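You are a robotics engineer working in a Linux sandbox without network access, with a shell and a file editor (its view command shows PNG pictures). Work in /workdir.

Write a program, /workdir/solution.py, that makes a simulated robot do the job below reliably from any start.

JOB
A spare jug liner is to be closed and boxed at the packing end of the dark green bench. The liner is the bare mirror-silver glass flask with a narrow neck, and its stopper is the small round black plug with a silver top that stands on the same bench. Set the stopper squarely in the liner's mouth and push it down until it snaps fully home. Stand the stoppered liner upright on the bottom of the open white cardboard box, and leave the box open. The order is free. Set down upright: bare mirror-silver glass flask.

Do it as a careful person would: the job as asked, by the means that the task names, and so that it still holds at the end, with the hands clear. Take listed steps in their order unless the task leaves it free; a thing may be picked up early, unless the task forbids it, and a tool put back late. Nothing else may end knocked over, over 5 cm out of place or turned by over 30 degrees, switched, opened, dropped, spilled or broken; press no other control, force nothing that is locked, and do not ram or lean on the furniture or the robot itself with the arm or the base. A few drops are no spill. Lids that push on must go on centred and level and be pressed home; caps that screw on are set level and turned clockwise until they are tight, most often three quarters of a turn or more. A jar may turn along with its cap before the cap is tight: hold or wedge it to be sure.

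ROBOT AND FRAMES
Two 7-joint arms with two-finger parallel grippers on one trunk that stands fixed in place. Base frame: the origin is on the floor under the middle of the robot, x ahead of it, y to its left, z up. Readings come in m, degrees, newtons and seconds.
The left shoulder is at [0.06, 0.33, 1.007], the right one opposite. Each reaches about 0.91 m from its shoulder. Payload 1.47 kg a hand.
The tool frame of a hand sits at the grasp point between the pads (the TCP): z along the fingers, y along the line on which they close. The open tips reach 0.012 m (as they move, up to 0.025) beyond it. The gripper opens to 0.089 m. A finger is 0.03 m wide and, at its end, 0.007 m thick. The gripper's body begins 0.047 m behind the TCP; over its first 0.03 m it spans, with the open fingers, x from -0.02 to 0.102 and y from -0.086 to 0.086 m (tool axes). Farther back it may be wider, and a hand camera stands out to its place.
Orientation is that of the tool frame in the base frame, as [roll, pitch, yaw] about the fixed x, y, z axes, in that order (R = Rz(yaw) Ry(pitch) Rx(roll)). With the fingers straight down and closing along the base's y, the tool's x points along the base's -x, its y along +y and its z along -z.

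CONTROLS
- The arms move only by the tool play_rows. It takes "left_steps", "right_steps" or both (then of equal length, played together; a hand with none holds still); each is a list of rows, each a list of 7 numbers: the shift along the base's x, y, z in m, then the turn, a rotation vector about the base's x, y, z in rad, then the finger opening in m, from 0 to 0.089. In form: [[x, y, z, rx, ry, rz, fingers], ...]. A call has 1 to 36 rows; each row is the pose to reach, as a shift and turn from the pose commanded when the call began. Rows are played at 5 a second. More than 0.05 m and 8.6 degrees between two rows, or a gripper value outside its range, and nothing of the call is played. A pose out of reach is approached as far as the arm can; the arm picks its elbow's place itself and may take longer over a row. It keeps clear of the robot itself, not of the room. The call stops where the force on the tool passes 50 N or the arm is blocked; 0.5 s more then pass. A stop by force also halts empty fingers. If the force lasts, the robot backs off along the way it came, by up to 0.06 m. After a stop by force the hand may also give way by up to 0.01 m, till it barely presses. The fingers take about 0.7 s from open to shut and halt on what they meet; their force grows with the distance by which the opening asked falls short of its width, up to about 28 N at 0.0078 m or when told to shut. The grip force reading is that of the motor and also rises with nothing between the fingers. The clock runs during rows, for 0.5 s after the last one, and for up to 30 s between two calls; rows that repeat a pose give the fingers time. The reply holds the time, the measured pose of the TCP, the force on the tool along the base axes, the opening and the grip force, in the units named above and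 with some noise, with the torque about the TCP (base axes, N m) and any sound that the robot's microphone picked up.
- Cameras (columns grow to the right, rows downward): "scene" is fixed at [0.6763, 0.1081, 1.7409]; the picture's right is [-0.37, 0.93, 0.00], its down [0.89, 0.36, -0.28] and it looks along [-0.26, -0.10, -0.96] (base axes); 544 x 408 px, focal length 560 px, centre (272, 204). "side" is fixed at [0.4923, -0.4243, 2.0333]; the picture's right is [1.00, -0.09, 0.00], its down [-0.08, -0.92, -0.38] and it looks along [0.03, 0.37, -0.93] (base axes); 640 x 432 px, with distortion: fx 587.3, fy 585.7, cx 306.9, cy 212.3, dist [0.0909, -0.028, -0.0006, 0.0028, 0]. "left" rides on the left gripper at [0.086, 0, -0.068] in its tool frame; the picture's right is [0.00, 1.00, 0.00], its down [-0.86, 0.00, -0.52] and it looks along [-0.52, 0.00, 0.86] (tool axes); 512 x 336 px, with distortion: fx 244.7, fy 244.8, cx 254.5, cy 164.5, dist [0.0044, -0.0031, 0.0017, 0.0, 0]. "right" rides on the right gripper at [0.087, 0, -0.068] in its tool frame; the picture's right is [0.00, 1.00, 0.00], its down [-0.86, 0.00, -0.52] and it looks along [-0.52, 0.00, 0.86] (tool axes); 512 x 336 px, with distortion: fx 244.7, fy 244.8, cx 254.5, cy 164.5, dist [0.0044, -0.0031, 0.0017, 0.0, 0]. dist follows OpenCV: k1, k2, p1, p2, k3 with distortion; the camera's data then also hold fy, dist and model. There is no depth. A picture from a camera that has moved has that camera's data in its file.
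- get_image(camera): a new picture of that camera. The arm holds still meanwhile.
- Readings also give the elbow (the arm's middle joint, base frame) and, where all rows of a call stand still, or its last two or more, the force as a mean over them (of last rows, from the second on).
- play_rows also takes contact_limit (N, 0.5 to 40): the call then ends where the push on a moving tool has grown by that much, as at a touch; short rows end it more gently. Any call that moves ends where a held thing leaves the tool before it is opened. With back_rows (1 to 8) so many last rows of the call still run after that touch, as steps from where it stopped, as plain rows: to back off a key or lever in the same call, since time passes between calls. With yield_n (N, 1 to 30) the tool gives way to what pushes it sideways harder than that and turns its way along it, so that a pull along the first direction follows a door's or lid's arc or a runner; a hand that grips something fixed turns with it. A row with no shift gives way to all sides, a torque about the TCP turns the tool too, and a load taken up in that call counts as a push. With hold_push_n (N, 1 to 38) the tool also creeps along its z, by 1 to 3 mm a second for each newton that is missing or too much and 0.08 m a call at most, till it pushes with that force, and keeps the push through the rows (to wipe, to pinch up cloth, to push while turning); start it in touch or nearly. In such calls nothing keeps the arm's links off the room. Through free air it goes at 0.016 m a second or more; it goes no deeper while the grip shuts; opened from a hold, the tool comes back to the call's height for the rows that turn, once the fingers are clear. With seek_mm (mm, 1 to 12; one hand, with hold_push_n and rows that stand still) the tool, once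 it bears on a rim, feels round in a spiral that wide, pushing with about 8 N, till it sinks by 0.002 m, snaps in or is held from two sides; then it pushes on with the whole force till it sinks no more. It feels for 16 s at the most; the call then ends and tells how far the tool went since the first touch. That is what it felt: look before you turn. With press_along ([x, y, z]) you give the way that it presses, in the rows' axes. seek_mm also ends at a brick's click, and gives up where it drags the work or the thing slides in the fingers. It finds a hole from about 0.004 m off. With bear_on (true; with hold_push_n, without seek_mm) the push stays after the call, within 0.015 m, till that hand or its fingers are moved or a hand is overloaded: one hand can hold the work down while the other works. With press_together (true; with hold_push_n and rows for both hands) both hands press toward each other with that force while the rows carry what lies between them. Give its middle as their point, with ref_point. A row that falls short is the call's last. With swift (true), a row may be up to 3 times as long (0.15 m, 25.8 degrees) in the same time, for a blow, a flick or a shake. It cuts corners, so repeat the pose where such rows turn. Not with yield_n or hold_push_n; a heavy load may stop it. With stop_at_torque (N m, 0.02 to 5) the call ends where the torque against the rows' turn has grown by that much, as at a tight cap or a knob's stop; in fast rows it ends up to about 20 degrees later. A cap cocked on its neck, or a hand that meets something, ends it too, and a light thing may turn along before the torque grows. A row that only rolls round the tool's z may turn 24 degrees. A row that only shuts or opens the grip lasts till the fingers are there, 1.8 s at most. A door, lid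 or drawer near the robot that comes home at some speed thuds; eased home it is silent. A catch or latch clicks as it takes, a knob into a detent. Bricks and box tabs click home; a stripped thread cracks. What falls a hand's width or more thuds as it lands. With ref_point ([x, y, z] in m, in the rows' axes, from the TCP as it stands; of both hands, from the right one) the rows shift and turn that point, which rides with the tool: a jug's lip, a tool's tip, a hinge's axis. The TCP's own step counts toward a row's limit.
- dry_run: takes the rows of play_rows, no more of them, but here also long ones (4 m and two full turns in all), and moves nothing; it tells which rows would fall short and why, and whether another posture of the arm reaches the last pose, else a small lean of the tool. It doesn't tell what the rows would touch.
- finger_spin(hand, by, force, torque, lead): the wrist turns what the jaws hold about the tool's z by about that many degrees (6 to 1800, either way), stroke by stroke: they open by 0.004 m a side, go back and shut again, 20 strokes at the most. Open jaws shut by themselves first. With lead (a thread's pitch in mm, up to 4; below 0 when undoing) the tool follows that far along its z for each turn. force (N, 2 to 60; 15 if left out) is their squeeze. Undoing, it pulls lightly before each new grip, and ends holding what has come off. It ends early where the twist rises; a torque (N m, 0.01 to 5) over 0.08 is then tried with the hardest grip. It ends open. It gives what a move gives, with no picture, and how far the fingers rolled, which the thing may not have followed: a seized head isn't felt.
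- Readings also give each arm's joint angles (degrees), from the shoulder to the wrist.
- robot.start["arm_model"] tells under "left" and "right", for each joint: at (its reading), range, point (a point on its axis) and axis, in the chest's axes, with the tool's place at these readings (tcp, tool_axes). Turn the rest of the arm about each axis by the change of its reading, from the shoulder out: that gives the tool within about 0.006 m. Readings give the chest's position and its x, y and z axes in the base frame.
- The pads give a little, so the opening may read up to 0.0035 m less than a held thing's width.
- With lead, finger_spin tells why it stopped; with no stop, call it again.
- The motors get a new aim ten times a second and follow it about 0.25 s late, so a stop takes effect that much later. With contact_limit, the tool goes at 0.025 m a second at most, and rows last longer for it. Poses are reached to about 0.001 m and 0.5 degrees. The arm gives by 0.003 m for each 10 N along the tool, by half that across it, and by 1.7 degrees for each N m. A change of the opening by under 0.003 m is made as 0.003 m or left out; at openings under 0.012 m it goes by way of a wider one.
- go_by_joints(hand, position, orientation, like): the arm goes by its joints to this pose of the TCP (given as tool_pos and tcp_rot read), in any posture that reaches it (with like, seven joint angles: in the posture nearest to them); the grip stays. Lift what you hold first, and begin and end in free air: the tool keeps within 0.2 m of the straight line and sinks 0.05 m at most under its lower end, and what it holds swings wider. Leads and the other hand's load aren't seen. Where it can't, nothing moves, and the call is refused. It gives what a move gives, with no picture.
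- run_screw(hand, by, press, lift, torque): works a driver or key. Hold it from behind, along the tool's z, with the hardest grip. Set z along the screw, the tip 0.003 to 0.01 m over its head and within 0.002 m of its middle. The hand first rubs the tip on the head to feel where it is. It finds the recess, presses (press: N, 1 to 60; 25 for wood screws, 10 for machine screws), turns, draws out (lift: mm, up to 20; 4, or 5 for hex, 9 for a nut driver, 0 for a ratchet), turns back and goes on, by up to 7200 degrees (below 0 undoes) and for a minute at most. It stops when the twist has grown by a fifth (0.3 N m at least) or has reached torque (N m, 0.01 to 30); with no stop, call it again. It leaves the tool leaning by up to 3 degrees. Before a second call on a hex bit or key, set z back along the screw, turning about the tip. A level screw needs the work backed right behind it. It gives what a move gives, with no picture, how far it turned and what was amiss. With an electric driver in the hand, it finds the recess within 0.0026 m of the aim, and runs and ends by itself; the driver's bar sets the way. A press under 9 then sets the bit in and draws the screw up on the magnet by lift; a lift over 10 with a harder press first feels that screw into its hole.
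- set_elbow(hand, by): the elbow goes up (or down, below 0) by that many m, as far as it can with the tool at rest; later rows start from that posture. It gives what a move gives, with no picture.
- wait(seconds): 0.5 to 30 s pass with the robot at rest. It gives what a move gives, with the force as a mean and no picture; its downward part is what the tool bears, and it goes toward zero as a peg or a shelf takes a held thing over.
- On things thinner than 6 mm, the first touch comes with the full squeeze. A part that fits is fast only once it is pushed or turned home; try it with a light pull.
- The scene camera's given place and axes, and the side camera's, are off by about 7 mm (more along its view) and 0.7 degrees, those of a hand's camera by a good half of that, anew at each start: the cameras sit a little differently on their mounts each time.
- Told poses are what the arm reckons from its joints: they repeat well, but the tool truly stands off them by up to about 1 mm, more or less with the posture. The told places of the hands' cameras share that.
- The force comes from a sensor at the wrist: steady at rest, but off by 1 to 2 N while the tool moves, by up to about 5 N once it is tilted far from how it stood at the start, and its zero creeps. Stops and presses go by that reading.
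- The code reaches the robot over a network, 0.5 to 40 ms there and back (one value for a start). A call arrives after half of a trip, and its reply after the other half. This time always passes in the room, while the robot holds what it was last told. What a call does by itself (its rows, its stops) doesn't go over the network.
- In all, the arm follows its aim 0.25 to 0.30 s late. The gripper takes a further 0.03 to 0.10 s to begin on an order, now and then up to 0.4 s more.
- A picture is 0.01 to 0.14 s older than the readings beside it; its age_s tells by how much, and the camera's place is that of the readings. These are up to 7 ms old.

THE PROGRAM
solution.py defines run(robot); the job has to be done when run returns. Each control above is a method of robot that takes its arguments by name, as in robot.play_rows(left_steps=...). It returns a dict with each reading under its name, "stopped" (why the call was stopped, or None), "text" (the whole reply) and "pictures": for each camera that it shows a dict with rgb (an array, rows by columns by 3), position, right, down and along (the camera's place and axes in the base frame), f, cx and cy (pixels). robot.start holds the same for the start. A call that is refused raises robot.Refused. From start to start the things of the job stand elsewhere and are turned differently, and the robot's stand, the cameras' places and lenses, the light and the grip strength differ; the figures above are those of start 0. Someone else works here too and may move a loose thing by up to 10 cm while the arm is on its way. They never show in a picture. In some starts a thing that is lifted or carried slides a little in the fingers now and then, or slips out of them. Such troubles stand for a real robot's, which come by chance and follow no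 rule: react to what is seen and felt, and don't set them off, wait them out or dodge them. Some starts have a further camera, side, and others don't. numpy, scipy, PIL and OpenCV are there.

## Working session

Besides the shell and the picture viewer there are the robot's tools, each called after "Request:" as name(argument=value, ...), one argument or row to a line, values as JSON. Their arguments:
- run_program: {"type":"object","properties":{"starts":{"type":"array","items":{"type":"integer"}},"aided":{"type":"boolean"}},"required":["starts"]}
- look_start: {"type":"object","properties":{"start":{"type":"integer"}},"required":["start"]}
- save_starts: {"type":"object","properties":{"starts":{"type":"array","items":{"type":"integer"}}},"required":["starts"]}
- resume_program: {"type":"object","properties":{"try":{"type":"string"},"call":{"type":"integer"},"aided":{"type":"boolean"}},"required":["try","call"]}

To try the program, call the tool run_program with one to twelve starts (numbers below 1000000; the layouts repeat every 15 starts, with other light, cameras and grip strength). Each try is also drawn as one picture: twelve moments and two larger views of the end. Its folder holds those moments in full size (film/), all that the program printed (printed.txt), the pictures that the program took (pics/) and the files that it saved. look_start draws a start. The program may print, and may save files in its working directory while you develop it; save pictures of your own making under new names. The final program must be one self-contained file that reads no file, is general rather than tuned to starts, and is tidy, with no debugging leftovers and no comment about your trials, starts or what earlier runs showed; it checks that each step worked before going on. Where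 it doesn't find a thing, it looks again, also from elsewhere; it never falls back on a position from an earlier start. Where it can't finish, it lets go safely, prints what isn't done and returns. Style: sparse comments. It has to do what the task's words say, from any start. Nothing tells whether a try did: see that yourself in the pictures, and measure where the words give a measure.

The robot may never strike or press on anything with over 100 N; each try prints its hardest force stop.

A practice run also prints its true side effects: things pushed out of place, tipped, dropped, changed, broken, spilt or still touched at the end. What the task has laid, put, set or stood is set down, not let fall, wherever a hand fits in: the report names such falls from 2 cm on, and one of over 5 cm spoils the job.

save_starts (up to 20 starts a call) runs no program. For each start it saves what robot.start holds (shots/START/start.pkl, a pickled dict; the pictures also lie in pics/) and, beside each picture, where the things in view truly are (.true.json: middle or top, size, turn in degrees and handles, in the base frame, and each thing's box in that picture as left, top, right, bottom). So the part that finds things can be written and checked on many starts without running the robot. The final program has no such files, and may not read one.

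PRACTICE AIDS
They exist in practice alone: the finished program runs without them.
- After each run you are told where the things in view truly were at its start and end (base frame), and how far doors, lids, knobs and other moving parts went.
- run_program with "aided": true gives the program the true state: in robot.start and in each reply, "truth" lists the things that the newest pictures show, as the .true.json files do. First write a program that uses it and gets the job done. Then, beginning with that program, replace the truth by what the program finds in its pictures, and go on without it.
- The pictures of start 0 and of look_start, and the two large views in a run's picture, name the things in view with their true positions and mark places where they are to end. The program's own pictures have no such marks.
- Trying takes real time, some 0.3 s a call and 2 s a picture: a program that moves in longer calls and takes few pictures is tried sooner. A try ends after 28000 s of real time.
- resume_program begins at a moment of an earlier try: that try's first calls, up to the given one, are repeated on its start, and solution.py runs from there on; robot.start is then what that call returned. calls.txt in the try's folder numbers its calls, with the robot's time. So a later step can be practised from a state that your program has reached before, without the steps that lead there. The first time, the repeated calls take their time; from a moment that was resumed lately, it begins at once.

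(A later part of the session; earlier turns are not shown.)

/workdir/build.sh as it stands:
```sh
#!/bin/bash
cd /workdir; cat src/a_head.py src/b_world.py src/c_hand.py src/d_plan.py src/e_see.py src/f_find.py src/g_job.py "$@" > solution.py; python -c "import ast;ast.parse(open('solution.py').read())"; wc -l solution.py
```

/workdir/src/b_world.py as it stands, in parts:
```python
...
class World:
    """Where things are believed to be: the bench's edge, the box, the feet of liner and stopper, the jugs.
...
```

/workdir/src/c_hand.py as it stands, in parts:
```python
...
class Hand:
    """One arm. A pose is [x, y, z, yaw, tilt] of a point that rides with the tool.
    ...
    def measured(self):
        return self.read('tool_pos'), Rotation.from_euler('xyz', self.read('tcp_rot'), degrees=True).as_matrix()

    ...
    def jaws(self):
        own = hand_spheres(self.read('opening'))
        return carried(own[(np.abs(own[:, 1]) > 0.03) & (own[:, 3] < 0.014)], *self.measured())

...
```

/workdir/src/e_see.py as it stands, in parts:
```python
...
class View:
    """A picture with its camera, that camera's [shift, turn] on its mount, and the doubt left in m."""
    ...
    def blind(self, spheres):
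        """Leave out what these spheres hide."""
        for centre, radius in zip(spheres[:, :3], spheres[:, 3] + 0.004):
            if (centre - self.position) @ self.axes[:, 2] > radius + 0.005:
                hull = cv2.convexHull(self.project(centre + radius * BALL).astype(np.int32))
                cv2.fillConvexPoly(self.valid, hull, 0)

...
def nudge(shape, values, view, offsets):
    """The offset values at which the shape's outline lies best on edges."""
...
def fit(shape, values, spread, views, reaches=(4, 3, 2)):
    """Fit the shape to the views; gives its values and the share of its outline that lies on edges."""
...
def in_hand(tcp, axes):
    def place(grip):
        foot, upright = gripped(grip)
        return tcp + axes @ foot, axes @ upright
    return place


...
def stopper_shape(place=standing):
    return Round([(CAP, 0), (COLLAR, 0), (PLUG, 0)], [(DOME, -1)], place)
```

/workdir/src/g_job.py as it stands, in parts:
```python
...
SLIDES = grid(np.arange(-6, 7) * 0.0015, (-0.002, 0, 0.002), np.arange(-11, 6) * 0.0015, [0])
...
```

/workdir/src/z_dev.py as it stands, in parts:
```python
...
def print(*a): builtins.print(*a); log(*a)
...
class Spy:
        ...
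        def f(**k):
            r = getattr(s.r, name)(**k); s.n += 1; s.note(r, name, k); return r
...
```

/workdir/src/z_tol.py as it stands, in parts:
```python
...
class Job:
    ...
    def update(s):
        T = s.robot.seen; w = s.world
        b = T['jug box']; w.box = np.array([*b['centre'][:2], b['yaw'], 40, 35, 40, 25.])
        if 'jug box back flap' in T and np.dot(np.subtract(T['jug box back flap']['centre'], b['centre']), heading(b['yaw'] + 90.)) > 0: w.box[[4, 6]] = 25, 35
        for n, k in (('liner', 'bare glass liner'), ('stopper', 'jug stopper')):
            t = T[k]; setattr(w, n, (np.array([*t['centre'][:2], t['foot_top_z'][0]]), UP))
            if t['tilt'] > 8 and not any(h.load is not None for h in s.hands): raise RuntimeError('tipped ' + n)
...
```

```bash
cd /workdir; cat src/d_plan.py src/e_see.py
```

```text
# ---------------------------------------------------------------- choosing grips and views

def best_station(hand, places, tilt, rises, level, skip, near, yaws=(), **holding):
    """The best pose at one of these places, judged along the way straight up from it.

    Up to the rise `level` the tool may not lean. Gives (merit, pose, clearance).
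    """
    poses = np.array([[*place, yaw, tilt] for place in places for yaw in yaws or hand.yaws(place)])
    column = np.repeat(poses[:, None], len(rises), 1)
    column[..., 2] += rises
    free, lean, stretch = (v.reshape(len(poses), -1) for v in hand.room(column.reshape(-1, 5), skip, **holding))
    low = np.asarray(rises) <= level
    free = np.where(lean[:, low].max(1) > 0, -0.1, free.min(1))
    merit = (np.minimum(free, 0.012) + 0.35 * np.clip(free, 0.012, 0.025)
             + 0.1 * np.minimum(WRIST_REACH - stretch[:, low].max(1), 0.03)
             - 6e-5 * lean.max(1) - 6e-6 * np.abs(poses[:, 3] - near)
             - 0.05 * np.linalg.norm(poses[:, :3] - places[0], axis=1))
    best = merit.argmax()
    return merit[best], poses[best], free[best]


def plan_pick(hand, foot, tilt):
    return best_station(hand, [foot + GRIP_HEIGHT * UP], tilt, [0, 0.02, 0.04, 0.06], 0.02,
                        ('stopper',), hand.pose[3])


def plan_insert(hand, grip, near):
    """Where the stopper's foot goes in the mouth."""
    point, load = load_of(grip, False)
    return best_station(hand, [hand.world.liner + SEATED * UP], grip[3], [0, 0.02, 0.04, 0.06], 0.03,
                        ('stopper', 'liner'), near, point=point, load=load, opening=WIDE)


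def plan_boxing(hand, grip, near):
    """Where the liner's belly goes in the box."""
    box = hand.world.box
    middle = np.array([box[0], box[1], BENCH + BOX_FLOOR + BELLY])
    places = [middle + a * heading(box[2]) + b * heading(box[2] + 90)
              for a, b in grid((0, -0.012, 0.012, -0.024, 0.024), (0, -0.008, 0.008))]
    point, load = load_of(grip, True)
    return best_station(hand, places, grip[3], [0, 0.02, 0.045, 0.07, 0.1, 0.14, 0.18, 0.22, BOX_RISE], 0.01,
                        ('stopper', 'liner'), near, point=point, load=load, opening=RELEASE)


def plan_set_down(hand, grip, origin, with_liner=False):
    """Where a load goes on the front of the bench: near its origin, but away from a fallen liner's lip.

    Where the grip does not allow upright, the stopper is laid on its side, if possible with its cap toward the arm.
    """
    world, (point, load) = hand.world, load_of(grip, with_liner)
    shunned = [place[:2] for place in (world.box, world.fallen) if place is not None]
    spots = [spot for spot in grid(world.edge + np.array([0.055, 0.095]), np.arange(-10, 12) * 0.035)
             if all(np.linalg.norm(spot - place) > 0.17 for place in shunned)]
    spots = sorted(spots, key=lambda spot: np.linalg.norm(spot - origin[:2]))[:16]

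    def station(height, inset, tilt, near):
        places = [np.array([max(x, world.edge + inset), y, BENCH + height]) for x, y in spots]
        return best_station(hand, places, tilt, [0, 0.035, 0.06], 0.035, ('stopper',), near,
                            point=point, load=load, opening=WIDE)

    upright = station(BELLY * with_liner, 0, grip[3], hand.pose[3]) if abs(grip[3]) < 80 else (-1, None, -1)
    if upright[2] > 0.003 or abs(grip[3]) < 45:
        return upright
    merit, pose, free = station(0.031, 0.095, grip[3] - 85 * np.sign(grip[3]),
                                hand.wound(hand.bearing(spots[0]) + 180 * (grip[3] > 0), spots[0]))
    return merit - 0.015, pose, free


def plan_upturn(hands, cap):
    """The hand, pose and grip for taking the stopper as it rests so that it can be set down more upright."""
    place, best = np.append(cap[:2], BENCH + 0.044), (-np.inf, None)
    for hand, way, tilt in itertools.product(hands, (1, -1), sorted(range(-60, 41, 10), key=abs)):
        yaws = [hand.wound(cap[3] + 90 - 90 * way, cap)] if abs(cap[4]) < 60 else ()
        merit, pose, free = best_station(hand, [place], tilt, [0, 0.03, 0.06], 0.03, ('stopper',), hand.pose[3], yaws)
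        if free > 0.001 and merit - 4e-5 * abs(tilt) > best[0] and hand.wrist_turns(*hand.frames(pose)[:2])[0]:
            swing = way * (90 - cap[4])
            grip = np.append(turn([0, -np.radians(swing), 0]) @ (cap[:3] - place), tilt + swing)
            other, end, free = plan_set_down(hand, grip, cap)
            if free > 0.001:
                merit = min(merit, other) - 4e-5 * max(abs(tilt), abs(end[4]))
                best = max(best, (merit, (hand, pose, grip)), key=lambda plan: plan[0])
    return best[1]


def plan_transfer(hands, plan_place):
    """The hand and the pose for taking the stopper so that it can also be put where it goes.

    Also gives the clearance of that choice.
    """
    best = (-np.inf, None, None, 0)
    for hand, tilt in itertools.product(hands, (0, -10, 10, -18, 18, -26, 26, -34)):
        merit, pose, free = plan_pick(hand, hand.world.stopper, tilt)
        cost = 8e-5 * abs(tilt)
        if free > 0 and merit - cost > best[0]:
            other, _, other_free = plan_place(hand, np.array([0, 0, 0, tilt]), pose[3])
            if min(merit, other) - cost > best[0]:
                best = (min(merit, other) - cost, hand, pose, min(free, other_free))
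    if best[3] < 0.001:
        raise Setback('no grip leaves room for the hand')
    return best[1:]


def righting_paths(world):
    """Ways for a lying liner's lip as it is stood up, as rows of [x, y, z, heading, rise], and their costs.

    The bottom rolls on the bench and stays near its front. It may be dragged and swung round, early or all along.
    """
    rise = np.append(np.arange(0, 10, 2.0), np.arange(10, 91, 10))
    sine, cosine, arm = np.sin(np.radians(rise)), np.cos(np.radians(rise)), LIP_HEIGHT - BOTTOM_CURVE
    heights = (BOTTOM_CURVE + arm * sine + (LINER_RADIUS - BOTTOM_CURVE) * cosine
               + np.interp(rise, [0, 2, 10, 30, 45, 75], [0, 0.012, 0.012, 0, 0, 0.003]))
    back = LINER_HEIGHT - LIP_HEIGHT + arm * (1 - cosine)
    lips = np.append(world.fallen[:2], BENCH) - np.outer(back, heading(world.fallen[3])) + np.outer(heights, UP)
    drags = grid(np.arange(-6, 5) * 0.035, np.arange(-4, 5) * 0.04, [0], (0, -35, 35, -70, 70, -105, 105), [0])
    drags = np.concatenate([drags[:, None] * np.minimum(rise / end, 1)[:, None] for end in (70, 10)])
    paths = np.column_stack([lips, np.full(len(rise), world.fallen[3]), rise]) + drags
    bottoms = paths[..., :3] - arm * cosine[:, None] * heading(paths[..., 3])
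    astray = np.maximum(world.edge + FREE_STRIP[0] - bottoms[..., 0], bottoms[..., 0] - world.edge - FREE_STRIP[1])
    keep = (astray[:, -1] < 0) & (astray.max(1) < np.maximum(astray[:, 0], 0) + 0.005)
    paths, drags = paths[keep], drags[keep, -1]
    crowding = np.maximum(0.12 - world.distance(paths[:, -1, :3] - BELLY * UP, ('liner', 'bench')), 0)
    return paths, 0.03 * np.linalg.norm(drags[:, :3], axis=1) + 4e-5 * np.abs(drags[:, 3]) + 0.3 * crowding


def plan_righting(hands):
    """Plans to stand a lying liner up, best first: the hand, the point on its pads that takes the lip, its path.

    The path begins a little way back from the grip.
    """
    lips, costs = righting_paths(hands[0].world)
    if not len(lips):
        return []
    lips, costs, plans = lips[costs.argsort()], np.sort(costs), []
    for hand, way, slope in itertools.product(hands, (1, -1), (70, 60, 45, 30, 15, 0, -13, -26)):
        across, along = np.cos(np.radians(slope)), np.sin(np.radians(slope))
        point = np.array([way * np.interp(slope, [-26, 0], [0.01, 0.006]), 0, 0.016])
        load = np.array([[*(point + (LIP_HEIGHT - height) * np.array([way * across, 0, along])), radius]
                         for radius, height in LINER_SPHERES])
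        body = hand_spheres(RELEASE)
        body = body[body[:, 3] > 0.015]
        if (spatial.distance.cdist(body[:, :3], load[:, :3]) - body[:, 3:] - load[:, 3]).min() < -0.003:
            continue
        first = lips[0, 0]
        grip = np.array([*first[:3], hand.wound(first[3] + 90 - 90 * way, first), -way * slope])
        approach = np.array([grip + [*(0.05 * (along * heading(first[3]) + across * UP)), 0, 0], grip])
        at_grip = min(hand.path_room(approach[None], point, np.append(point, 0)[None])[0], 0.012)
        if at_grip < 0.001:
            continue
        paths = grip + (lips - first) * [1, 1, 1, 1, way]
        able = np.flatnonzero(hand.frames(paths[:, -1], point)[2] == 0)
        for part in np.array_split(able, len(able) // 40 + 1):
            free = np.minimum(hand.path_room(paths[part, 1:], point, load), at_grip)
            if (free > 0.001).any():
                merit = np.where(free > 0.001, free, -1) - costs[part] - 6e-5 * abs(slope - 50)
                plans.append((merit.max(), hand, point, np.vstack([approach, paths[part[merit.argmax()], 1:]])))
                if free.max() > min(at_grip, 0.008) - 0.001:
                    break
    return [plan[1:] for plan in sorted(plans, key=lambda plan: -plan[0])]


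def plan_view(hand, target, distance, yaw, skip=(), tilt=0):
    """A pose near this yaw and tilt from which the hand's camera has a free view of the target."""
    options = grid(hand.yaws(target, 20), (0, -15, 15, 30, 45), (12, 22, 34), (1, 1.25, 1.6))
    if hand.load is not None:
        options = options[options[:, 2] < 25]
    aside = np.radians(options[:, 2])
    sight = np.column_stack([-np.sin(aside), 0 * aside, np.cos(aside)]) * (distance * options[:, 3:])
    axes = Rotation.from_euler('yz', np.column_stack([180 - options[:, 1], options[:, 0]]), degrees=True).as_matrix()
    place = target + np.einsum('nij,nj->ni', axes, hand.point - CAMERA_MOUNT - sight)
    poses = np.column_stack([place, options[:, :2]])
    free, lean, _ = hand.room(poses)
    toward = np.einsum('nij,nj->ni', axes, -sight)
    rays = target + toward[:, None] * np.linspace(0.15, 1, 14)[:, None]
    open_view = hand.world.distance(rays, ('bench', 'liner', 'stopper', *skip)).min(1)
    slant = np.degrees(np.arccos(unit(toward)[:, 2]))
    cost = (np.abs(options[:, 0] - yaw) + 1.5 * np.abs(options[:, 1] - tilt) + np.abs(options[:, 2] - 22)
            + 3 * np.maximum(slant - 30 - tilt, 0) + 100 * (options[:, 3] - 1)
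            + 8000 * np.maximum(0.025 - open_view, 0) + 5000 * np.maximum(0.03 - free, 0))
    cost[(free < 0.012) | (lean > 0)] = np.inf
    if not np.isfinite(cost.min()):
        raise Setback(f'the {hand.name} hand cannot get a view')
    return poses[cost.argmin()]


# ---------------------------------------------------------------- pictures

class View:
    """A picture with its camera, that camera's [shift, turn] on its mount, and the doubt left in m."""

    def __init__(self, picture, mount, doubt):
        self.picture, self.mount, self.doubt = picture, mount, doubt
        self.position = np.array(picture['position'])
        self.axes = np.column_stack([picture['right'], picture['down'], picture['along']])
        rgb = cv2.GaussianBlur(np.asarray(picture['rgb'], np.float32), (0, 0), 0.7)
        self.image = rgb / np.percentile(rgb, 90)
        self.valid = np.zeros(rgb.shape[:2], np.float32)
        self.valid[3:-3, 3:-3] = 1

    def project(self, points, mount=None):
        mount = self.mount if mount is None else mount
        local = ((points - self.position) @ self.axes - mount[:3]) @ turn(mount[3:])
        x, y = np.moveaxis(np.clip(local[..., :2] / np.maximum(local[..., 2:], 1e-3), -1.4, 1.4), -1, 0)
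        lens = self.picture
        k1, k2, p1, p2, k3 = lens.get('dist', np.zeros(5))
        r2 = x * x + y * y
        gain = 1 + r2 * (k1 + r2 * (k2 + r2 * k3))
        return np.stack([lens['cx'] + lens['f'] * (x * gain + 2 * p1 * x * y + p2 * (r2 + 2 * x * x)),
                         lens['cy'] + lens.get('fy', lens['f']) * (y * gain + 2 * p2 * x * y + p1 * (r2 + 2 * y * y))], -1)

    def blind(self, spheres):
        """Leave out what these spheres hide."""
        for centre, radius in zip(spheres[:, :3], spheres[:, 3] + 0.004):
            if (centre - self.position) @ self.axes[:, 2] > radius + 0.005:
                hull = cv2.convexHull(self.project(centre + radius * BALL).astype(np.int32))
                cv2.fillConvexPoly(self.valid, hull, 0)

    def sample(self, pixels, image=None):
        flat = pixels.reshape(-1, *pixels.shape[-2:]).astype(np.float32)
        values = cv2.remap(self.image if image is None else image, flat, None, cv2.INTER_LINEAR,
                           borderMode=cv2.BORDER_REPLICATE)
        return values.reshape(*pixels.shape[:-1], *values.shape[2:])

    def sees(self, pixels):
        return self.sample(pixels, self.valid) > 0.99

    def edges(self, pixels, normals, signs, reach):
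        """The offset along each normal of the best edge within reach, and its contrast."""
        offsets = np.arange(-np.ceil(reach) - 1.5, np.ceil(reach) + 1.6, 0.5)
        line = pixels[:, None] + offsets[:, None] * normals[:, None]
        tangents = normals[:, None, ::-1] * [1, -1]
        profile = np.mean([self.sample(line + k * tangents) for k in (-1.5, 0, 1.5)], 0)
        strength, contrast = colour_step(profile[:, :-4], profile[:, 4:], signs[:, None])
        inner = offsets[3:-3]
        before, here, after = strength[:, :-2], strength[:, 1:-1], strength[:, 2:]
        merit = np.sqrt(contrast[:, 1:-1]) * np.exp(-0.5 * (inner / reach) ** 2) * ((here >= before) & (here > after))
        best = np.arange(len(pixels)), merit.argmax(1)
        bend = np.minimum(before[best] - 2 * here[best] + after[best], -1e-9)
        offset = inner[best[1]] + np.clip(0.25 * (before[best] - after[best]) / bend, -0.25, 0.25)
        return offset, contrast[:, 1:-1][best] * (merit[best] > 0)


def colour_step(inside, outside, signs):
    """The size of a step in colour, and its contrast; 0 where the step goes against its sign."""
    change = outside - inside
    grey = change.mean(-1)
    size = np.sqrt(grey ** 2 + 4 * ((change - grey[..., None]) ** 2).mean(-1)) * (signs * grey >= 0)
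    return size, size / ((inside + outside).mean(-1) / 2 + 0.15)


def circles(outline, count=48):
    around = heading(np.arange(count) * 360 / count)
    return np.concatenate([radius * around + height * UP for radius, height in outline])


BALL = circles([(np.cos(a), np.sin(a)) for a in np.radians([-70, -35, 0, 35, 70])], 10)


class Round:
    """Outlines of a round thing. `place` turns the fitted values into its foot and its axes."""

    def __init__(self, parts, rings, place):
        self.parts, self.rings, self.place = parts, rings, place

    def points(self, values, marks):
        foot, axes = self.place(values)
        return foot + marks @ axes.T

    def outline(self, values, view):
        """Pairs of nearby marks on the visible outlines, and the sign of each edge."""
        pixels = [view.project(self.points(values, circles(part))).astype(np.float32) for part, _ in self.parts]
        hulls = [cv2.convexHull(p, returnPoints=False)[:, 0] for p in pixels]
        foot, axes = self.place(values)
        from_top = (view.position - foot) @ axes[:, 2] > 0
        first, second, signs = [], [], []
        for index, (part, sign) in enumerate(self.parts):
            marks = circles(part)[hulls[index]]
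            ahead = np.roll(marks, -1, 0)
            shown = [all(cv2.pointPolygonTest(pixels[k][hulls[k]], tuple(map(float, p)), True) < -3
                         for k in range(len(hulls)) if k != index and ((k < index) == from_top or not self.rings))
                     for p in view.project(self.points(values, (marks + ahead) / 2))]
            first.append(marks[shown])
            second.append(ahead[shown])
            signs.append(np.full(sum(shown), sign))
        for ring, sign in self.rings:
            if unit(view.position - foot - ring[1] * axes[:, 2]) @ axes[:, 2] > 0.15:
                marks = circles([ring])[::-1]
                first.append(marks)
                second.append(np.roll(marks, -1, 0))
                signs.append(np.full(len(marks), sign))
        return np.concatenate(first), np.concatenate(second), np.concatenate(signs)


class Box:
    """Edges of the box. A mark is [plate, along it, up it], in parts of the plate's size."""

    def points(self, values, marks):
        foot, along, up, half, height = (np.array(v)[marks[:, 0].astype(int)] for v in zip(*box_plates(values)))
        return foot + along * (half * marks[:, 1])[:, None] + up * (height * marks[:, 2])[:, None]

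    def outline(self, values, view):
        first, second = [], []
        for plate in range(8):
            lines = [((-1, 0), (1, 0), 10), ((1, 0), (1, 1), 8)] if plate < 4 else \
                [((-1, 0), (1, 0), 12), ((-1, 1), (1, 1), 14), ((1, 0), (1, 1), 5), ((-1, 0), (-1, 1), 5)]
            for a, b, count in lines:
                marks = np.linspace((plate, *a), (plate, *b), count + 3)[1:-1]
                first.append(marks[:-1])
                second.append(marks[1:])
        first, second = np.concatenate(first), np.concatenate(second)
        shown = ~hidden_by_box(self.points(values, (first + second) / 2), view.position, values)
        return first[shown], second[shown], np.zeros(shown.sum())


def hidden_by_box(points, eye, box):
    hidden = np.zeros(points.shape[:-1], bool)
    rays = unit(eye - points)
    for foot, along, up, half, height in box_plates(box):
        normal = np.cross(along, up)
        slope = rays @ normal
        run = (foot - points) @ normal / np.where(np.abs(slope) < 1e-6, 1e-6, slope)
        hit = points + run[..., None] * rays - foot
        hidden |= (run > 0.012) & (np.abs(hit @ along) < half + 0.002) & (np.abs(hit @ up - height / 2) < height / 2 + 0.002)
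    return hidden


def trace(shape, values, view):
    """The shape's marks that the view shows, with their pixels, normals and signs."""
    first, second, signs = shape.outline(values, view)
    a, b = (view.project(shape.points(values, marks)) for marks in (first, second))
    keep = view.sees((a + b) / 2)
    return ((first + second) / 2)[keep], ((a + b) / 2)[keep], unit(b - a)[keep, ::-1] * [1, -1], signs[keep]


def nudge(shape, values, view, offsets):
    """The offset values at which the shape's outline lies best on edges."""
    marks, pixels, normals, signs = trace(shape, values, view)
    if len(marks) < FEWEST_MARKS:
        return values
    offsets = np.pad(offsets, ((0, 0), (0, len(values) - offsets.shape[1])))
    slopes = [(view.project(shape.points(values + 1e-4 * step, marks))
               - view.project(shape.points(values, marks))) / 1e-4 for step in np.eye(len(values))]
    moved = pixels + np.tensordot(offsets, slopes, 1)
    contrast = colour_step(view.sample(moved - 1.5 * normals), view.sample(moved + 1.5 * normals), signs)[1]
    return values + offsets[np.minimum(contrast, 0.5).mean(1).argmax()]


class Sighting:
    """The edges that a view shows near the outline of a shape."""

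    def __init__(self, shape, values, view, reach=2):
        self.shape, self.view = shape, view
        self.marks, self.pixels, self.normals, signs = trace(shape, values, view)
        self.weights = self.hits = np.zeros(0)
        if len(signs):
            offsets, contrast = view.edges(self.pixels, self.normals, signs, reach)
            self.pixels = self.pixels + offsets[:, None] * self.normals
            self.weights = np.clip((contrast - 0.04) / 0.12, 0, 1)
            self.hits = self.weights * (np.abs(offsets) < 1.3)

    def errors(self, values, mount=None):
        pixels = self.view.project(self.shape.points(values, self.marks), mount)
        return np.sum((pixels - self.pixels) * self.normals, 1)


def adjust(errors_at, weights, start, centre, spread, scale):
    """Robust Gauss-Newton on pixel errors, with a Gaussian prior."""
    values = start.copy()
    for _ in range(3):
        errors = errors_at(values)
        slopes = np.column_stack([(errors_at(values + 1e-3 * step) - errors) / 1e-3 for step in np.diag(spread)])
        trust = 0.25 * weights / (1 + (errors / scale) ** 2) ** 2
        normal = slopes.T @ (slopes * trust[:, None]) + np.eye(len(values))
        values -= spread * np.linalg.solve(normal, slopes.T @ (trust * errors) + (values - centre) / spread)
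    return values


def fit(shape, values, spread, views, reaches=(4, 3, 2)):
    """Fit the shape to the views; gives its values and the share of its outline that lies on edges."""
    values, spread = np.array(values, float), np.array(spread, float)
    centre = values.copy()
    for reach in (*reaches, 0):
        found = [Sighting(shape, values, view, reach or 2) for view in views]
        hits = np.concatenate([s.hits for s in found])
        if len(hits) < FEWEST_MARKS:
            return values, 0.0
        if not reach:
            return values, hits.mean()
        values = adjust(lambda v: np.concatenate([s.errors(v) for s in found]),
                        np.concatenate([s.weights for s in found]), values, centre, spread, reach / 2)


class Track:
    """The values of a thing for as long as it stays put, and what was believed of them before."""

    def __init__(self, centre, spread):
        self.centre, self.spread = np.array(centre, float), np.array(spread, float)
        self.values = self.centre.copy()


class Camera:
    """A camera whose mount is estimated together with the things that it has seen."""

    def __init__(self, doubt):
        self.doubt = doubt
        self.reset()

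    def reset(self):
        self.mount, self.sightings, self.calibrated = np.zeros(6), [], False

    def learn(self, track, sighting):
        self.sightings.append((track, sighting))
        tracks = list(dict.fromkeys(t for t, _ in self.sightings))
        ends = 6 + np.cumsum([len(t.values) for t in tracks])
        parts = {t: slice(end - len(t.values), end) for t, end in zip(tracks, ends)}
        values = np.concatenate([self.mount, *(t.values for t in tracks)])
        centre = np.concatenate([np.zeros(6), *(t.centre for t in tracks)])
        spread = np.concatenate([MOUNT_SPREAD, *(t.spread for t in tracks)])
        weights = np.concatenate([s.weights for _, s in self.sightings])
        for scale in (30, 4, 1.2):
            values = adjust(lambda v: np.concatenate([s.errors(v[parts[t]], v[:6]) for t, s in self.sightings]),
                            weights, values, centre, spread, scale)
        self.mount[:] = values[:6]
        for t in tracks:
            t.values = values[parts[t]]


def in_hand(tcp, axes):
    def place(grip):
        foot, upright = gripped(grip)
        return tcp + axes @ foot, axes @ upright
    return place


def rim_shape():
    return Round([([RIM], -1)], [(MOUTH, 1)], standing)


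def lying_shape():
    return Round([(NECK, 0), (BODY, 0)], [], lying)


def stopper_shape(place=standing):
    return Round([(CAP, 0), (COLLAR, 0), (PLUG, 0)], [(DOME, -1)], place)
```

```bash
cd /workdir; cat src/f_find.py src/z_dev.py; cat dev/gds.py; cat dev/rep.py; cat dev/lg.sh
```

```text
# ---------------------------------------------------------------- searching the bench

def lattice(area, cell, height, margin=0):
    xs, ys = (low + cell * np.arange(-margin, round((high - low) / cell) + margin) for low, high in area)
    return np.stack(np.broadcast_arrays(xs[:, None], ys, height), -1)


def edge_layer(view, points):
    """The view laid on a level plane: its edges' strengths and directions, and where it sees."""
    pixels = view.project(points)
    red, green, blue = np.moveaxis(view.sample(pixels), -1, 0)
    grey = (red + green + blue) / 3
    slopes = [dx + 1j * dy for dx, dy in map(np.gradient, (grey, 1.5 * (green - grey)))]
    slope = np.where(np.abs(slopes[0]) > np.abs(slopes[1]), *slopes)
    contrast = np.abs(slope) / (grey + 0.15)
    seen = ndimage.minimum_filter(view.sees(pixels), 3)
    return seen * contrast ** 2 / (contrast ** 2 + 0.04 ** 2), slope / (np.abs(slope) + 1e-9), seen


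def template_scores(view, templates, area, cell, slack):
    """How well each template fits at each place of the area, and what share of it is in view.

    A template has rows of [x, y, height, normal in degrees, sign of the edge].
    """
    margin = int(max(np.abs(t[:, :2]).max() for t in templates) / cell) + 2
    layers, responses = {}, {}
    rows, columns = lattice(area, cell, 0.0).shape[:2]
    scores, shares = np.zeros((2, len(templates), rows, columns), np.float32)
    for template, score, share in zip(templates, scores, shares):
        for x, y, height, normal, sign in template:
            key = (round(height, 2), round(normal / 10) * 10 % (360 if sign else 180), sign)
            if key[0] not in layers:
                layers[key[0]] = edge_layer(view, lattice(area, cell, height, margin))
            strength, direction, seen = layers[key[0]]
            if key not in responses:
                cosine = (direction * np.complex64(np.exp(-1j * np.radians(key[1])))).real
                aligned = np.square(np.square(np.square(cosine))) * (sign * cosine >= 0)
                responses[key] = cv2.dilate(strength * (aligned - (0.15 if sign else 0.27)),
                                            np.ones((slack, slack), np.uint8))
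            i, j = margin + round(x / cell), margin + round(y / cell)
            score += responses[key][i:i + rows, j:j + columns]
            share += seen[i:i + rows, j:j + columns]
        score /= len(template)
        share /= len(template)
    return scores, shares


def search(views, templates, area, cell, slack=1, count=4):
    """The best places for the templates over all views, as (score, template's number, x, y)."""
    total, weight = 0, 0.5
    for view in views:
        scores, shares = template_scores(view, templates, area, cell, slack)
        size = 2 * round(view.doubt / cell) + 1
        blurred = ndimage.maximum_filter(scores, (1, size, size))
        total, weight = total + 0.9 * blurred + 0.1 * scores, weight + shares
    total = total / weight
    best, which = total.max(0), total.argmax(0)
    places, found = lattice(area, cell, 0.0)[..., :2], []
    for _ in range(count):
        index = np.unravel_index(best.argmax(), best.shape)
        found.append((best[index], which[index], *places[index]))
        best[np.linalg.norm(places - places[index], axis=-1) < 0.04] = -1
    return found


def ring_template(level, rings):
    angles = np.arange(0, 360, 10.0)
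    return np.concatenate([np.column_stack([radius * heading(angles) + (level + height) * UP, angles, sign + 0 * angles])
                           for (radius, height), sign in rings])


def lying_template(yaw):
    """The liner on its side, about its mouth."""
    half = np.array([height - LINER_HEIGHT + 1j * radius for radius, height in LINER_OUTLINE])
    corners = np.concatenate([half, half[::-1].conj(), half[:1]]) * np.exp(1j * np.radians(yaw))
    return np.array([[p.real, p.imag, BENCH + 0.05, np.angle(1j * (b - a), deg=True), -1]
                     for a, b in zip(corners, corners[1:])
                     for p in np.linspace(a, b, 2 * round(abs(b - a) / 0.009) + 1)[1::2]])


def box_template(yaw):
    rows = []
    for (foot, along, up, half, height), wall in zip(box_plates([0, 0, yaw, *FLAP_ANGLES])[4:], BOX_WALLS):
        for part, rise in itertools.product(np.linspace(-0.9, 0.9, 7), (0, height)):
            rows.append([*(foot + part * half * along + rise * up), yaw + wall[0], 0])
    return np.array(rows)


def green_part(view, points):
    """How green these points look; 0 where they are out of view or of another colour."""
    pixels = view.project(points)
    red, green, blue = np.moveaxis(view.sample(pixels), -1, 0)
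    return green * (view.sees(pixels) & (green > 1.25 * red) & (green > 1.05 * blue))


def bench_tone(view):
    """How bright the bench looks; 0 if the view shows too little of it."""
    green = green_part(view, lattice(((0.5, 0.8), (-0.3, 0.3)), 0.02, BENCH))
    return np.median(green[green > 0]) if np.count_nonzero(green) >= 20 else 0


def find_edge(views):
    """The x at which the green of the bench begins."""
    points = lattice(((0.36, 0.64), (-0.3, 0.3)), 0.004, BENCH)
    green = np.any([green_part(view, points) > 0 for view in views], 0).mean(1)
    return points[(green > 0.5 * green.max()).argmax(), 0, 0]


def find_jugs(views, box):
    """Points of the space over the bench that is black in every view of it."""
    heights = np.arange(0.02, 0.21, 0.03)
    points = np.stack([lattice(((0.44, 0.95), (-0.6, 0.65)), 0.008, BENCH + height) for height in heights])
    seen_by, clear_in = np.zeros((2, *points.shape[:3]))
    for view in filter(bench_tone, views):
        black = (view.image.max(2) < 0.55 * bench_tone(view)).astype(np.uint8)
        black = cv2.morphologyEx(black, cv2.MORPH_CLOSE, np.ones((11, 11), np.uint8))
        black = cv2.dilate(black, np.ones((9, 9), np.uint8)).astype(np.float32)
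        pixels = view.project(points)
        seen = view.sees(pixels) & ~hidden_by_box(points, view.position, box)
        seen_by += seen
        clear_in += seen & (view.sample(pixels, black) < 0.5)
    dark = (seen_by >= 2) & (clear_in == 0)
    lumps = ndimage.label(dark)[0]
    bulky = np.unique(lumps[ndimage.binary_erosion(dark, np.ones((3, 7, 7)))])
    return points[np.isin(lumps, bulky)]


def find_dark_spot(views, world, barred):
    """The likeliest place of a stopper in any posture: dark in every view, with nothing dark round it."""
    cell = 0.004
    points = lattice(BENCH_AREA, cell, BENCH + 0.03)
    seen_by, dark_in = np.zeros((2, *points.shape[:2]))
    for view in filter(bench_tone, views):
        pixels = view.project(points)
        seen = view.sees(pixels) & ~hidden_by_box(points, view.position, world.box)
        seen_by += seen
        dark_in += seen & (view.sample(pixels).max(-1) < 0.9 * bench_tone(view)) & (green_part(view, points) == 0)
    radius = cell * np.hypot(*np.ogrid[-14:15, -14:15])
    core, rim = radius < 0.029, np.abs(radius - 0.05) < 0.007
    score = cv2.filter2D((dark_in / np.maximum(seen_by, 2)) ** 2, -1, core / core.sum() - 1.5 * rim / rim.sum())

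    def away(place):
        return np.linalg.norm(points[..., :2] - place[:2], axis=-1)

    possible = ((score > 0.12) & (points[..., 0] > world.edge) & (away(world.box) > 0.1)
                & (world.distance(points, ('bench',)) > 0.015) & np.all([away(place) > 0.04 for place in barred], 0))
    merit = score - 0.5 * away(world.liner if world.fallen is None else world.fallen)
    return points[possible][merit[possible].argmax()] if possible.any() else None



import pickle, time, builtins, traceback
LOG=open('log.txt','w')
def log(*a): builtins.print(*a,file=LOG,flush=True)
def print(*a): builtins.print(*a); log(*a)
np.set_printoptions(precision=4,suppress=True,linewidth=200)
PICS=[]; JOB=[]
class Spy:
    def __init__(s, robot):
        s.r, s.start, s.Refused, s.n, s.seen = robot, robot.start, robot.Refused, 0, {}
        s.last = {}; s.note(robot.start, 'start', {})
    def note(s, r, name, k):
        prev = s.last; s.last = {**s.last, **r}
        for t in r.get('truth', []):
            if t['name'] in ('bare glass liner', 'jug stopper', 'jug box'):
                o = s.seen.get(t['name'])
                if o and (np.linalg.norm(np.subtract(o['centre'], t['centre'])) > 0.004 or abs(o['tilt']-t['tilt'])>3):
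                    rel = []
                    for h in ('left', 'right'):
                        f = lambda st, th: Rotation.from_euler('xyz', st[h + '_tcp_rot'], degrees=True).as_matrix().T @ (np.array(th['centre']) - st[h + '_tool_pos'])
                        a, b = f(prev, o), f(s.last, t); rel.append((np.linalg.norm(a - b), a.round(3), b.round(3)))
                    m = min(rel, key=lambda x: x[0])
                    if m[0] > 0.003: log('ODD', s.n, s.last['t'], t['name'], o['centre'], t['centre'], 'tilt', t['tilt'], 'yaw', o['yaw'], t['yaw'], 'L', prev['left_tool_pos'], s.last['left_tool_pos'], 'R', prev['right_tool_pos'], s.last['right_tool_pos'], m[1], m[2])
            s.seen[t['name']] = t
        if r.get('heard') or r.get('stopped'): log('   call', s.n, s.last['t'], name, r.get('heard'), str(r.get('stopped'))[:110])
        if name == 'get_image':
            tag = '/'.join(f.name for f in traceback.extract_stack()[-7:-4] if f.name not in ('g', 'f'))
            PICS.append(dict(tag=tag, n=s.n, cam=k['camera'], pic=r['pictures'][k['camera']], truth=dict(s.seen), state={a: v for a, v in s.last.items() if a not in ('pictures', 'truth', 'text')}))
    def __getattr__(s, name):
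        def f(**k):
            r = getattr(s.r, name)(**k); s.n += 1; s.note(r, name, k); return r
        return f
def traced(owner, name, show):
    old = owner[name] if isinstance(owner, dict) else getattr(owner, name)
    def g(*a, **k):
        r = old(*a, **k); log(f'[{SPY.n}]', name, show(r, a)); return r
    owner.__setitem__(name, g) if isinstance(owner, dict) else setattr(owner, name, g)
G = globals()
traced(G, 'fit', lambda r, a: (type(a[0]).__name__, r[0], round(float(r[1]), 2)))
traced(G, 'search', lambda r, a: np.array(r)[:3].round(3).tolist())
traced(G, 'plan_transfer', lambda r, a: (r[0].name, r[1], round(r[2], 4)))
traced(G, 'plan_view', lambda r, a: r)
traced(G, 'plan_righting', lambda r, a: [(p[0].name, p[2][1], p[2][-1]) for p in r[:3]])
traced(Hand, 'reaches', lambda r, a: (r, a[0].reading['text'][:200]))
traced(G, 'plan_upturn', lambda r, a: r and (r[0].name, r[1], r[2]))
traced(G, 'plan_set_down', lambda r, a: r) if 0 else 0
traced(Job, 'put_back', lambda r, a: a[1].pose)
traced(G, 'find_dark_spot', lambda r, a: r)
traced(Job, 'identify', lambda r, a: r)
traced(Hand, 'grasp', lambda r, a: a[0].width)
traced(Job, 'measure_grip', lambda r, a: a[1].grip)
traced(Job, 'enter_mouth', lambda r, a: r)
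traced(G, 'find_edge', lambda r, a: r)
traced(G, 'find_jugs', lambda r, a: len(r))
traced(Job, 'plan_end', lambda r, a: r)
traced(Job, 'take', lambda r, a: r)
traced(Job, 'locate', lambda r, a: (r, a[0].cameras[a[1].name].mount))
traced(Hand, 'touch_down', lambda r, a: r)
traced(Hand, 'press', lambda r, a: r)
real_run = run
old_survey = Job.survey
def limited(self):
    self.surveys = getattr(self, 'surveys', 0) + 1
    if self.surveys > 4: raise Setback('dev limit')
    old_survey(self)
Job.survey = limited
def run(robot):
    global SPY
    SPY = Spy(robot)
    try: real_run(SPY)
    finally:
        pickle.dump(PICS, open('pics.pkl', 'wb')); log('cpu', time.process_time())
from lie4 import *
import re,os
D=[]
for r in sorted(glob.glob('/workdir/runs/040_*')+glob.glob('/workdir/runs/031_*')+glob.glob('/workdir/runs/027_*')+glob.glob('/workdir/runs/026_*')):
    if not os.path.exists(r+'/pics.pkl'): continue
    P=pickle.load(open(r+'/pics.pkl','rb')); L=open(r+'/log.txt').read().split('\n')
    loc={int(l[1:l.index(']')]):np.array([float(x) for x in re.findall(r'-?\d+\.\d*(?:e-?\d+)?',l.split('array')[2])]) for l in L if '] locate (' in l}
    cam={e['n']:e['cam'] for e in P}; t0=None; seq=[]
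    for e in P:
        if e['cam'] not in('left','right'): continue
        if e['tag'].endswith('/take') and e['state'][e['cam']+'_opening']<0.075:
            p,R=tool(e); a=R[:,1]; yaw=np.degrees(np.arctan2(-a[0],a[1])); t0=np.degrees(np.arctan2(R[:,2]@heading(yaw),-R[2,2])); seq=[]; D.append((r.split('/')[-1],t0,seq)); continue
        if t0 is None or abs(e['state'][e['cam']+'_opening']-0.069)>0.004: continue
        ns=[n for n in loc if cam.get(n)==e['cam']]; m=loc[min(ns,key=lambda n:abs(n-e['n']))]
        p,R=tool(e); a=R[:,1]; yaw=np.degrees(np.arctan2(-a[0],a[1])); tt=np.degrees(np.arctan2(R[:,2]@heading(yaw),-R[2,2]))
        T=e['truth']['jug stopper']; lean=abs(R[2,1])>0.03
        c=R.T@(np.array(T['centre'])-p)
        tg=min((tt+T['tilt'],tt-T['tilt']),key=lambda x:abs(x-t0))
        seq.append(dict(pic=e['pic'],state=e['state'],cam=e['cam'],mount=m,n=e['n'],tt=tt,tilt=T['tilt'],tg=tg,c=c,lean=lean))
pickle.dump(D,open('gds.pkl','wb')); print(len(D),sum(len(d[2]) for d in D))
for name,t0,seq in D:
    if any(abs(s['tg']-t0)>1.6 and not s['lean'] for s in seq): print(name,round(t0),[(round(s['tg']),round(s['tt']),s['tilt']) for s in seq if not s['lean']][:6])
import sys,glob,re
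for r in sorted(glob.glob(f'/workdir/runs/{sys.argv[1]}_*'),key=lambda s:int(s.split('start')[-1])):
    L=open(r+'/log.txt').read().split('\n'); print(r.split('/')[-1],[l for l in L if l.startswith('cpu')],'touch',[round(float(l.split()[-1])*1000,1) for l in L if 'touch_down' in l],'take',[round(float(l.split()[-1]),1) for l in L if '] take' in l],'press',[l.split()[-1] for l in L if '] press' in l],'free',[re.findall(r"'(\w+)'",l)[0][0]+str(round(1000*float(re.findall(r'float64\((.*?)\)',l)[0]))) for l in L if 'plan_transfer' in l],'minsup',min([float(l.split()[-1][:-1]) for l in L if "fit ('Round" in l] or [9]),[float(l.split()[-1][:-1]) for l in L if "fit ('Box" in l])
    for l in L:
        if l.startswith(('ODD','Setback','While','Not')): print('    ',l[:290])
#!/bin/bash
cd /workdir; grep -v "plan_view\|search\|fit (\|find_edge\|find_jugs\|\] locate\|plan_end\|plan_transfer\|reaches" runs/$1/log.txt | sed 's/ L \[.*//; s/array(//g; s/  */ /g; s/the force on the tool.*//' | cut -c1-170
```

```bash
cd /workdir; cp -r src old/src_ctx6a; cat dev/lie4.py | head -30; cat dev/sub.py; grep -n "ODD\|measure_grip\|touch_down" runs/031_start52/log.txt | cut -c1-260; grep -n "ODD\|measure_grip\|touch_down" runs/040_start72/log.txt | cut -c1-260
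```

```text
from ds import *
np.set_printoptions(precision=3,suppress=True,linewidth=200)
class Rb: pass
def surveys(r):
    P=pickle.load(open(f'/workdir/runs/{r}/pics.pkl','rb')); rb=Rb(); rb.start=pickle.load(open(f'/workdir/shots/{int(r.split("start")[-1])%15}/start.pkl','rb')); H=[Hand(rb,h,World()) for h in('left','right')]
    out=[]
    for e in P:
        if 'survey' not in e['tag'] and e['cam'] in ('left','right'): continue
        if e['cam']=='scene': out.append([])
        v=View(e['pic'],np.zeros(6),0.008 if e['cam'] in('left','right') else 0.014)
        for h in H:
            h.reading.update(e['state']); v.blind(h.jaws() if h.name==e['cam'] else h.body())
        v.e=e; out[-1].append(v)
    return out
def tmpl(yaw,prof,level,sign):
    prof=np.array(prof); pts=np.vstack([prof,prof[::-1]*[-1,1],prof[:1]]); rows=[]
    for a,b in zip(pts,pts[1:]):
        n=max(1,round(np.linalg.norm(b-a)/0.009)); d=b-a
        for p in np.linspace(a,b,2*n+1)[1::2]:
            rows.append([*((p[1]-0.0755)*heading(yaw)-p[0]*heading(yaw+90)+(BENCH+level)*UP),yaw+np.degrees(np.arctan2(d[0],d[1]))*-1-90,sign])
    return np.array(rows)
def tmpl(yaw,prof,level,sign):
    half=np.array([z-0.0755+1j*r for r,z in prof]); ring=np.concatenate([half,half[::-1].conj(),half[:1]])*np.exp(1j*np.radians(yaw)); rows=[]
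    for a,b in zip(ring,ring[1:]):
        for p in np.linspace(a,b,2*max(1,round(abs(b-a)/0.009))+1)[1::2]: rows.append([p.real,p.imag,BENCH+level,np.angle((b-a)*1j,deg=True),sign])
    return np.array(rows)
if __name__=='__main__':
  A=[(0.02,0.002),(0.036,0.012),(0.043,0.03),(0.043,0.095),(0.021,0.135),(0.021,0.15)]
  B=[(0.018,0.006),(0.031,0.014),(0.037,0.03),(0.037,0.095),(0.018,0.133),(0.019,0.15)]
  yaws=np.arange(0,360,10.)
def sub(f,a,b,n=1):
    s=open('/workdir/src/'+f).read(); assert s.count(a)>=1,(f,a); assert n==0 or s.count(a)==n,(f,a,s.count(a)); open('/workdir/src/'+f,'w').write(s.replace(a,b))
34:ODD 39 67.0 jug stopper [0.6, 0.14, 0.792] [0.605, -0.04, 0.982] tilt 9 yaw -90.0 -47.0 L [0.6003, 0.1407, 0.8108] [0.6053, -0.043, 1.0044] R [0.33, -0.3297, 1.1505] [0.33, -0.3298, 1.1505] [-0.002 -0.     0.019] [-0.003 -0.     0.022]
75:[47] touch_down 0.022408404652052183
89:[51] touch_down 0.02290863409628663
103:[55] touch_down 0.011414525690331856
132:[93] touch_down 0.012759665214585159
47:[39] measure_grip [ -0.0001  -0.       0.0013 -17.8718]
52:[41] measure_grip [ -0.0001  -0.0003   0.0007 -17.8717]
66:[43] measure_grip [ -0.0003  -0.0002  -0.0007 -14.8573]
68:[46] touch_down 0.021703322053946428
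70:[47] measure_grip [  0.0001  -0.0001  -0.0009 -14.8573]
72:[50] touch_down 0.022041617186532192
74:[51] measure_grip [ -0.0006   0.0001  -0.0005 -14.8573]
76:[54] touch_down 0.021556512896715452
78:[55] measure_grip [  0.0002   0.0001  -0.0008 -14.8573]
80:[58] touch_down 0.021579685069679
82:[59] measure_grip [  0.0001   0.0001  -0.0008 -14.8573]
84:[62] touch_down 0.021055226725610332
86:[63] measure_grip [ -0.0002   0.0001  -0.0006 -14.8573]
88:[66] touch_down 0.021983986276329803
90:[67] measure_grip [ -0.0001   0.0002  -0.0008 -14.8573]
92:[70] touch_down 0.021916842603222242
94:[71] measure_grip [ -0.       0.      -0.0005 -14.8574]
96:[74] touch_down 0.022822150695256394
98:[75] measure_grip [ -0.       0.      -0.001  -14.8574]
100:[78] touch_down 0.02158958909139863
102:[79] measure_grip [ -0.0004  -0.0001  -0.0006 -14.8574]
104:[82] touch_down 0.022252342566959293
106:[83] measure_grip [  0.0002   0.      -0.0007 -14.8574]
108:[86] touch_down 0.014256918718423273
136:[123] measure_grip [-0.0014 -0.0003 -0.0007 -9.9728]
140:[126] measure_grip [-0.0014 -0.0003 -0.0007 -9.9727]
142:[127] touch_down 0.012499806283575943
```

```bash
cd /workdir; cat dev/ds.py | head -30; cat > dev/gt.py <<'EOF'
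from lie4 import *
D=pickle.load(open('gds.pkl','rb'))
class Rb: pass
rb=Rb(); rb.start=pickle.load(open('/workdir/shots/0/start.pkl','rb'))
H={h:Hand(rb,h,World()) for h in('left','right')}
def mk(s):
    h=H[s['cam']]; h.reading.update(s['state']); v=View(s['pic'],s['mount'],0.008); v.blind(h.jaws()); return h,v
def old(shape,g0,view):
    def match(turned, spread):
        start = nudge(shape, g0 + [0, 0, 0, turned], view, SLIDES)
        return fit(shape, start, [0.005, 0.0007, 0.005, spread], [view])
    grip, support = match(0, 0.01)
    if support < 0.55 or np.linalg.norm(grip[:3]) > 0.003:
        other = max((match(turned, 3) for turned in range(-15, 16, 3)), key=lambda found: found[1])
        if other[1] > support + 0.06:
            grip, support = other
    return grip,support
def new(shape,g0,view):
    def match(start, spread):
        return fit(shape, start, [0.005, 0.0007, 0.005, spread], [view])
    def best(found): return max(found,key=lambda f:f[1])
    grip, support = match(nudge(shape,g0,view,SLIDES), 0.01)
    if support < 0.55 or np.linalg.norm(grip[:3]) > 0.003:
        others=[match(nudge(shape,g0+[0,0,0,t],view,SLIDES), 3) for t in range(-15, 16, 3)]
        grip,support=best([(grip,support)]+[match(np.append(o[:3],g0[3]),0.01) for o,_ in others])
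        other=best(others)
        if other[1] > support + 0.06:
            grip, support = other
    return grip,support
if __name__=='__main__':
  for name,t0,seq in D:
    g={f:np.array([0,0,0,t0]) for f in(old,new)}; out=[]
    for s in seq:
        h,v=mk(s); shape=stopper_shape(in_hand(*h.measured())); r=[]
        for f in(old,new):
            gg,sup=f(shape,g[f],v)
            if sup>0.3: g[f]=gg
            r.append((round(g[f][3],1),round(sup,2)))
        out.append((s['n'],round(s['tg'],1),s['lean'],r))
    if any(abs(o[3][k][0]-t0)>0.5 or (abs(o[1]-t0)>1.6 and not o[2]) for o in out for k in(0,1)):
        print(name,round(t0,1)); 
        for o in out[:6]: print('    ',o)
EOF
./build.sh; cd dev; time python gt.py | sed 's/np.float64//g; s/np.//g'
```

```text
import sys,pickle,glob,time; sys.path.insert(0,'/workdir')
src=''.join(open(f'/workdir/src/{n}.py').read() for n in ['a_head','b_world','c_hand','d_plan','e_see','f_find'] if glob.glob(f'/workdir/src/{n}.py'))
exec(compile(src,'src','exec'))
np.set_printoptions(precision=2,suppress=True,linewidth=200)
RUNS=sorted(glob.glob('/workdir/runs/008_*')+glob.glob('/workdir/runs/007_start[012]'),key=lambda s:int(s.split('start')[-1]))
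def tool(e):
    h=e['cam']; s=e['state']; return np.array(s[h+'_tool_pos']),Rotation.from_euler('xyz',s[h+'_tcp_rot'],degrees=True).as_matrix()
def mkview(e,mount,load=None):
    v=View(e['pic'],mount,0.008 if e['cam'] in('left','right') else 0.014)
    if e['cam'] in('left','right'):
        p,R=tool(e); sp=hand_spheres(e['state'][e['cam']+'_opening']); sp=sp[(np.abs(sp[:,1])>0.03)&(sp[:,3]<0.014)]
        if load is not None: sp=np.vstack([sp,load])
        v.blind(p+sp[:,:3]@R.T,sp[:,3]+0.004)
    return v
def draw(view,shape,values,sc=3,crop=None):
    im=np.clip(view.image[:,:,::-1],0,1)**0.7*255*(0.6+0.4*view.valid[...,None]); im=cv2.resize(im.astype(np.uint8),None,fx=sc,fy=sc,interpolation=cv2.INTER_CUBIC)
    m=Sighting(shape,values,view,2)
    if len(m.marks):
        px=trace(shape,values,view)[1]
        for p,q,w in zip(px,m.pixels,m.weights):
            cv2.circle(im,tuple(((p+.5)*sc-.5).round().astype(int).tolist()),1,(0,0,255),-1)
            if w>.3: cv2.circle(im,tuple(((q+.5)*sc-.5).round().astype(int).tolist()),1,(0,255,255),-1)
        if crop:
            c=((px.min(0)+px.max(0))/2*sc); im=cv2.getRectSubPix(im,(crop,crop),(float(c[0]),float(c[1])))
    return im
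def sheet(ims,n,name='/workdir/dev/m1.png'):
    H=max(i.shape[0] for i in ims);W=max(i.shape[1] for i in ims); out=np.zeros((H*((len(ims)+n-1)//n),W*n,3),np.uint8)
    for k,i in enumerate(ims): out[k//n*H:k//n*H+i.shape[0],k%n*W:k%n*W+i.shape[1]]=i
    cv2.imwrite(name,out)
1581 solution.pyTraceback (most recent call last):
  File "/workdir/dev/gt.py", line 36, in <module>
    gg,sup=f(shape,g[f],v)
           ~^^^^^^^^^^^^^^
  File "/workdir/dev/gt.py", line 12, in old
    grip, support = match(0, 0.01)
                    ~~~~~^^^^^^^^^
  File "/workdir/dev/gt.py", line 10, in match
    start = nudge(shape, g0 + [0, 0, 0, turned], view, SLIDES)
                                                       ^^^^^^
NameError: name 'SLIDES' is not defined

real	0m0.867s
user	0m0.752s
sys	0m0.190s
```

```bash
cd /workdir/dev; sed -i '2i SLIDES = grid(np.arange(-6, 7) * 0.0015, (-0.002, 0, 0.002), np.arange(-11, 6) * 0.0015, [0])' gt.py;  time python gt.py | sed 's/np.float64//g; s/np.//g'
```

```text
026_start20 9.8
     (79, (8.1), False_, [((7.3), float32(0.85)), ((7.3), float32(0.85))])
     (81, (7.9), False_, [((7.3), float32(0.86)), ((7.3), float32(0.86))])
     (83, (7.9), False_, [((7.3), float32(0.81)), ((7.3), float32(0.82))])
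026_start25 -9.9
     (79, (-22.9), True_, [((-8.2), float32(0.71)), ((-9.9), float32(0.75))])
026_start3 -0.2
     (39, (-0.1), False_, [((-0.2), float32(0.73)), ((-0.2), float32(0.73))])
     (41, (-0.0), False_, [((-0.2), float32(0.65)), ((-0.2), float32(0.65))])
     (43, (-0.1), False_, [((1.9), float32(0.67)), ((1.9), float32(0.68))])
027_start31 0.6
     (82, (0.7), False_, [((0.6), float32(0.61)), ((0.6), float32(0.61))])
     (84, (0.7), False_, [((-0.2), float32(0.66)), ((0.6), float32(0.64))])
     (86, (0.7), False_, [((-0.2), float32(0.69)), ((0.6), float32(0.68))])
027_start39 -18.1
     (40, (-16.2), False_, [((-15.6), float32(0.74)), ((-15.6), float32(0.74))])
     (42, (-16.1), False_, [((-15.6), float32(0.7)), ((-15.6), float32(0.71))])
     (44, (-16.3), False_, [((-15.6), float32(0.73)), ((-15.6), float32(0.73))])
031_start52 -9.8
     (40, (-9.0), False_, [((-7.8), float32(0.7)), ((-7.8), float32(0.7))])
     (42, (-9.2), False_, [((-7.8), float32(0.71)), ((-7.8), float32(0.74))])
     (44, (-9.1), False_, [((-7.8), float32(0.74)), ((-7.8), float32(0.74))])
     (48, (-9.4), False_, [((-7.8), float32(0.72)), ((-7.8), float32(0.72))])
     (52, (-8.7), False_, [((-7.8), float32(0.72)), ((-7.8), float32(0.72))])
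031_start53 -10.1
     (79, (-6.8), True_, [((-7.1), float32(0.67)), ((-10.1), float32(0.73))])
040_start62 -10.0
     (84, (-9.2), True_, [((-10.0), float32(0.58)), ((-10.0), float32(0.58))])
     (87, (-10.1), False_, [((-6.8), float32(0.69)), ((-10.0), float32(0.74))])
040_start70 -18.2
     (79, (-18.3), False_, [((-17.2), float32(0.68)), ((-18.2), float32(0.68))])
     (82, (-18.3), False_, [((-17.2), float32(0.71)), ((-18.2), float32(0.64))])
040_start72 -17.9
     (39, (-18.1), False_, [((-17.9), float32(0.67)), ((-17.9), float32(0.67))])
     (41, (-18.0), False_, [((-17.9), float32(0.67)), ((-17.9), float32(0.67))])
     (43, (-18.0), False_, [((-14.9), float32(0.66)), ((-17.9), float32(0.65))])
     (47, (-17.6), False_, [((-14.9), float32(0.62)), ((-17.9), float32(0.67))])
     (51, (-18.1), False_, [((-14.9), float32(0.65)), ((-17.9), float32(0.66))])
     (55, (-17.9), False_, [((-14.9), float32(0.66)), ((-17.9), float32(0.66))])
real	1m30.557s
user	1m27.319s
sys	0m1.227s
```

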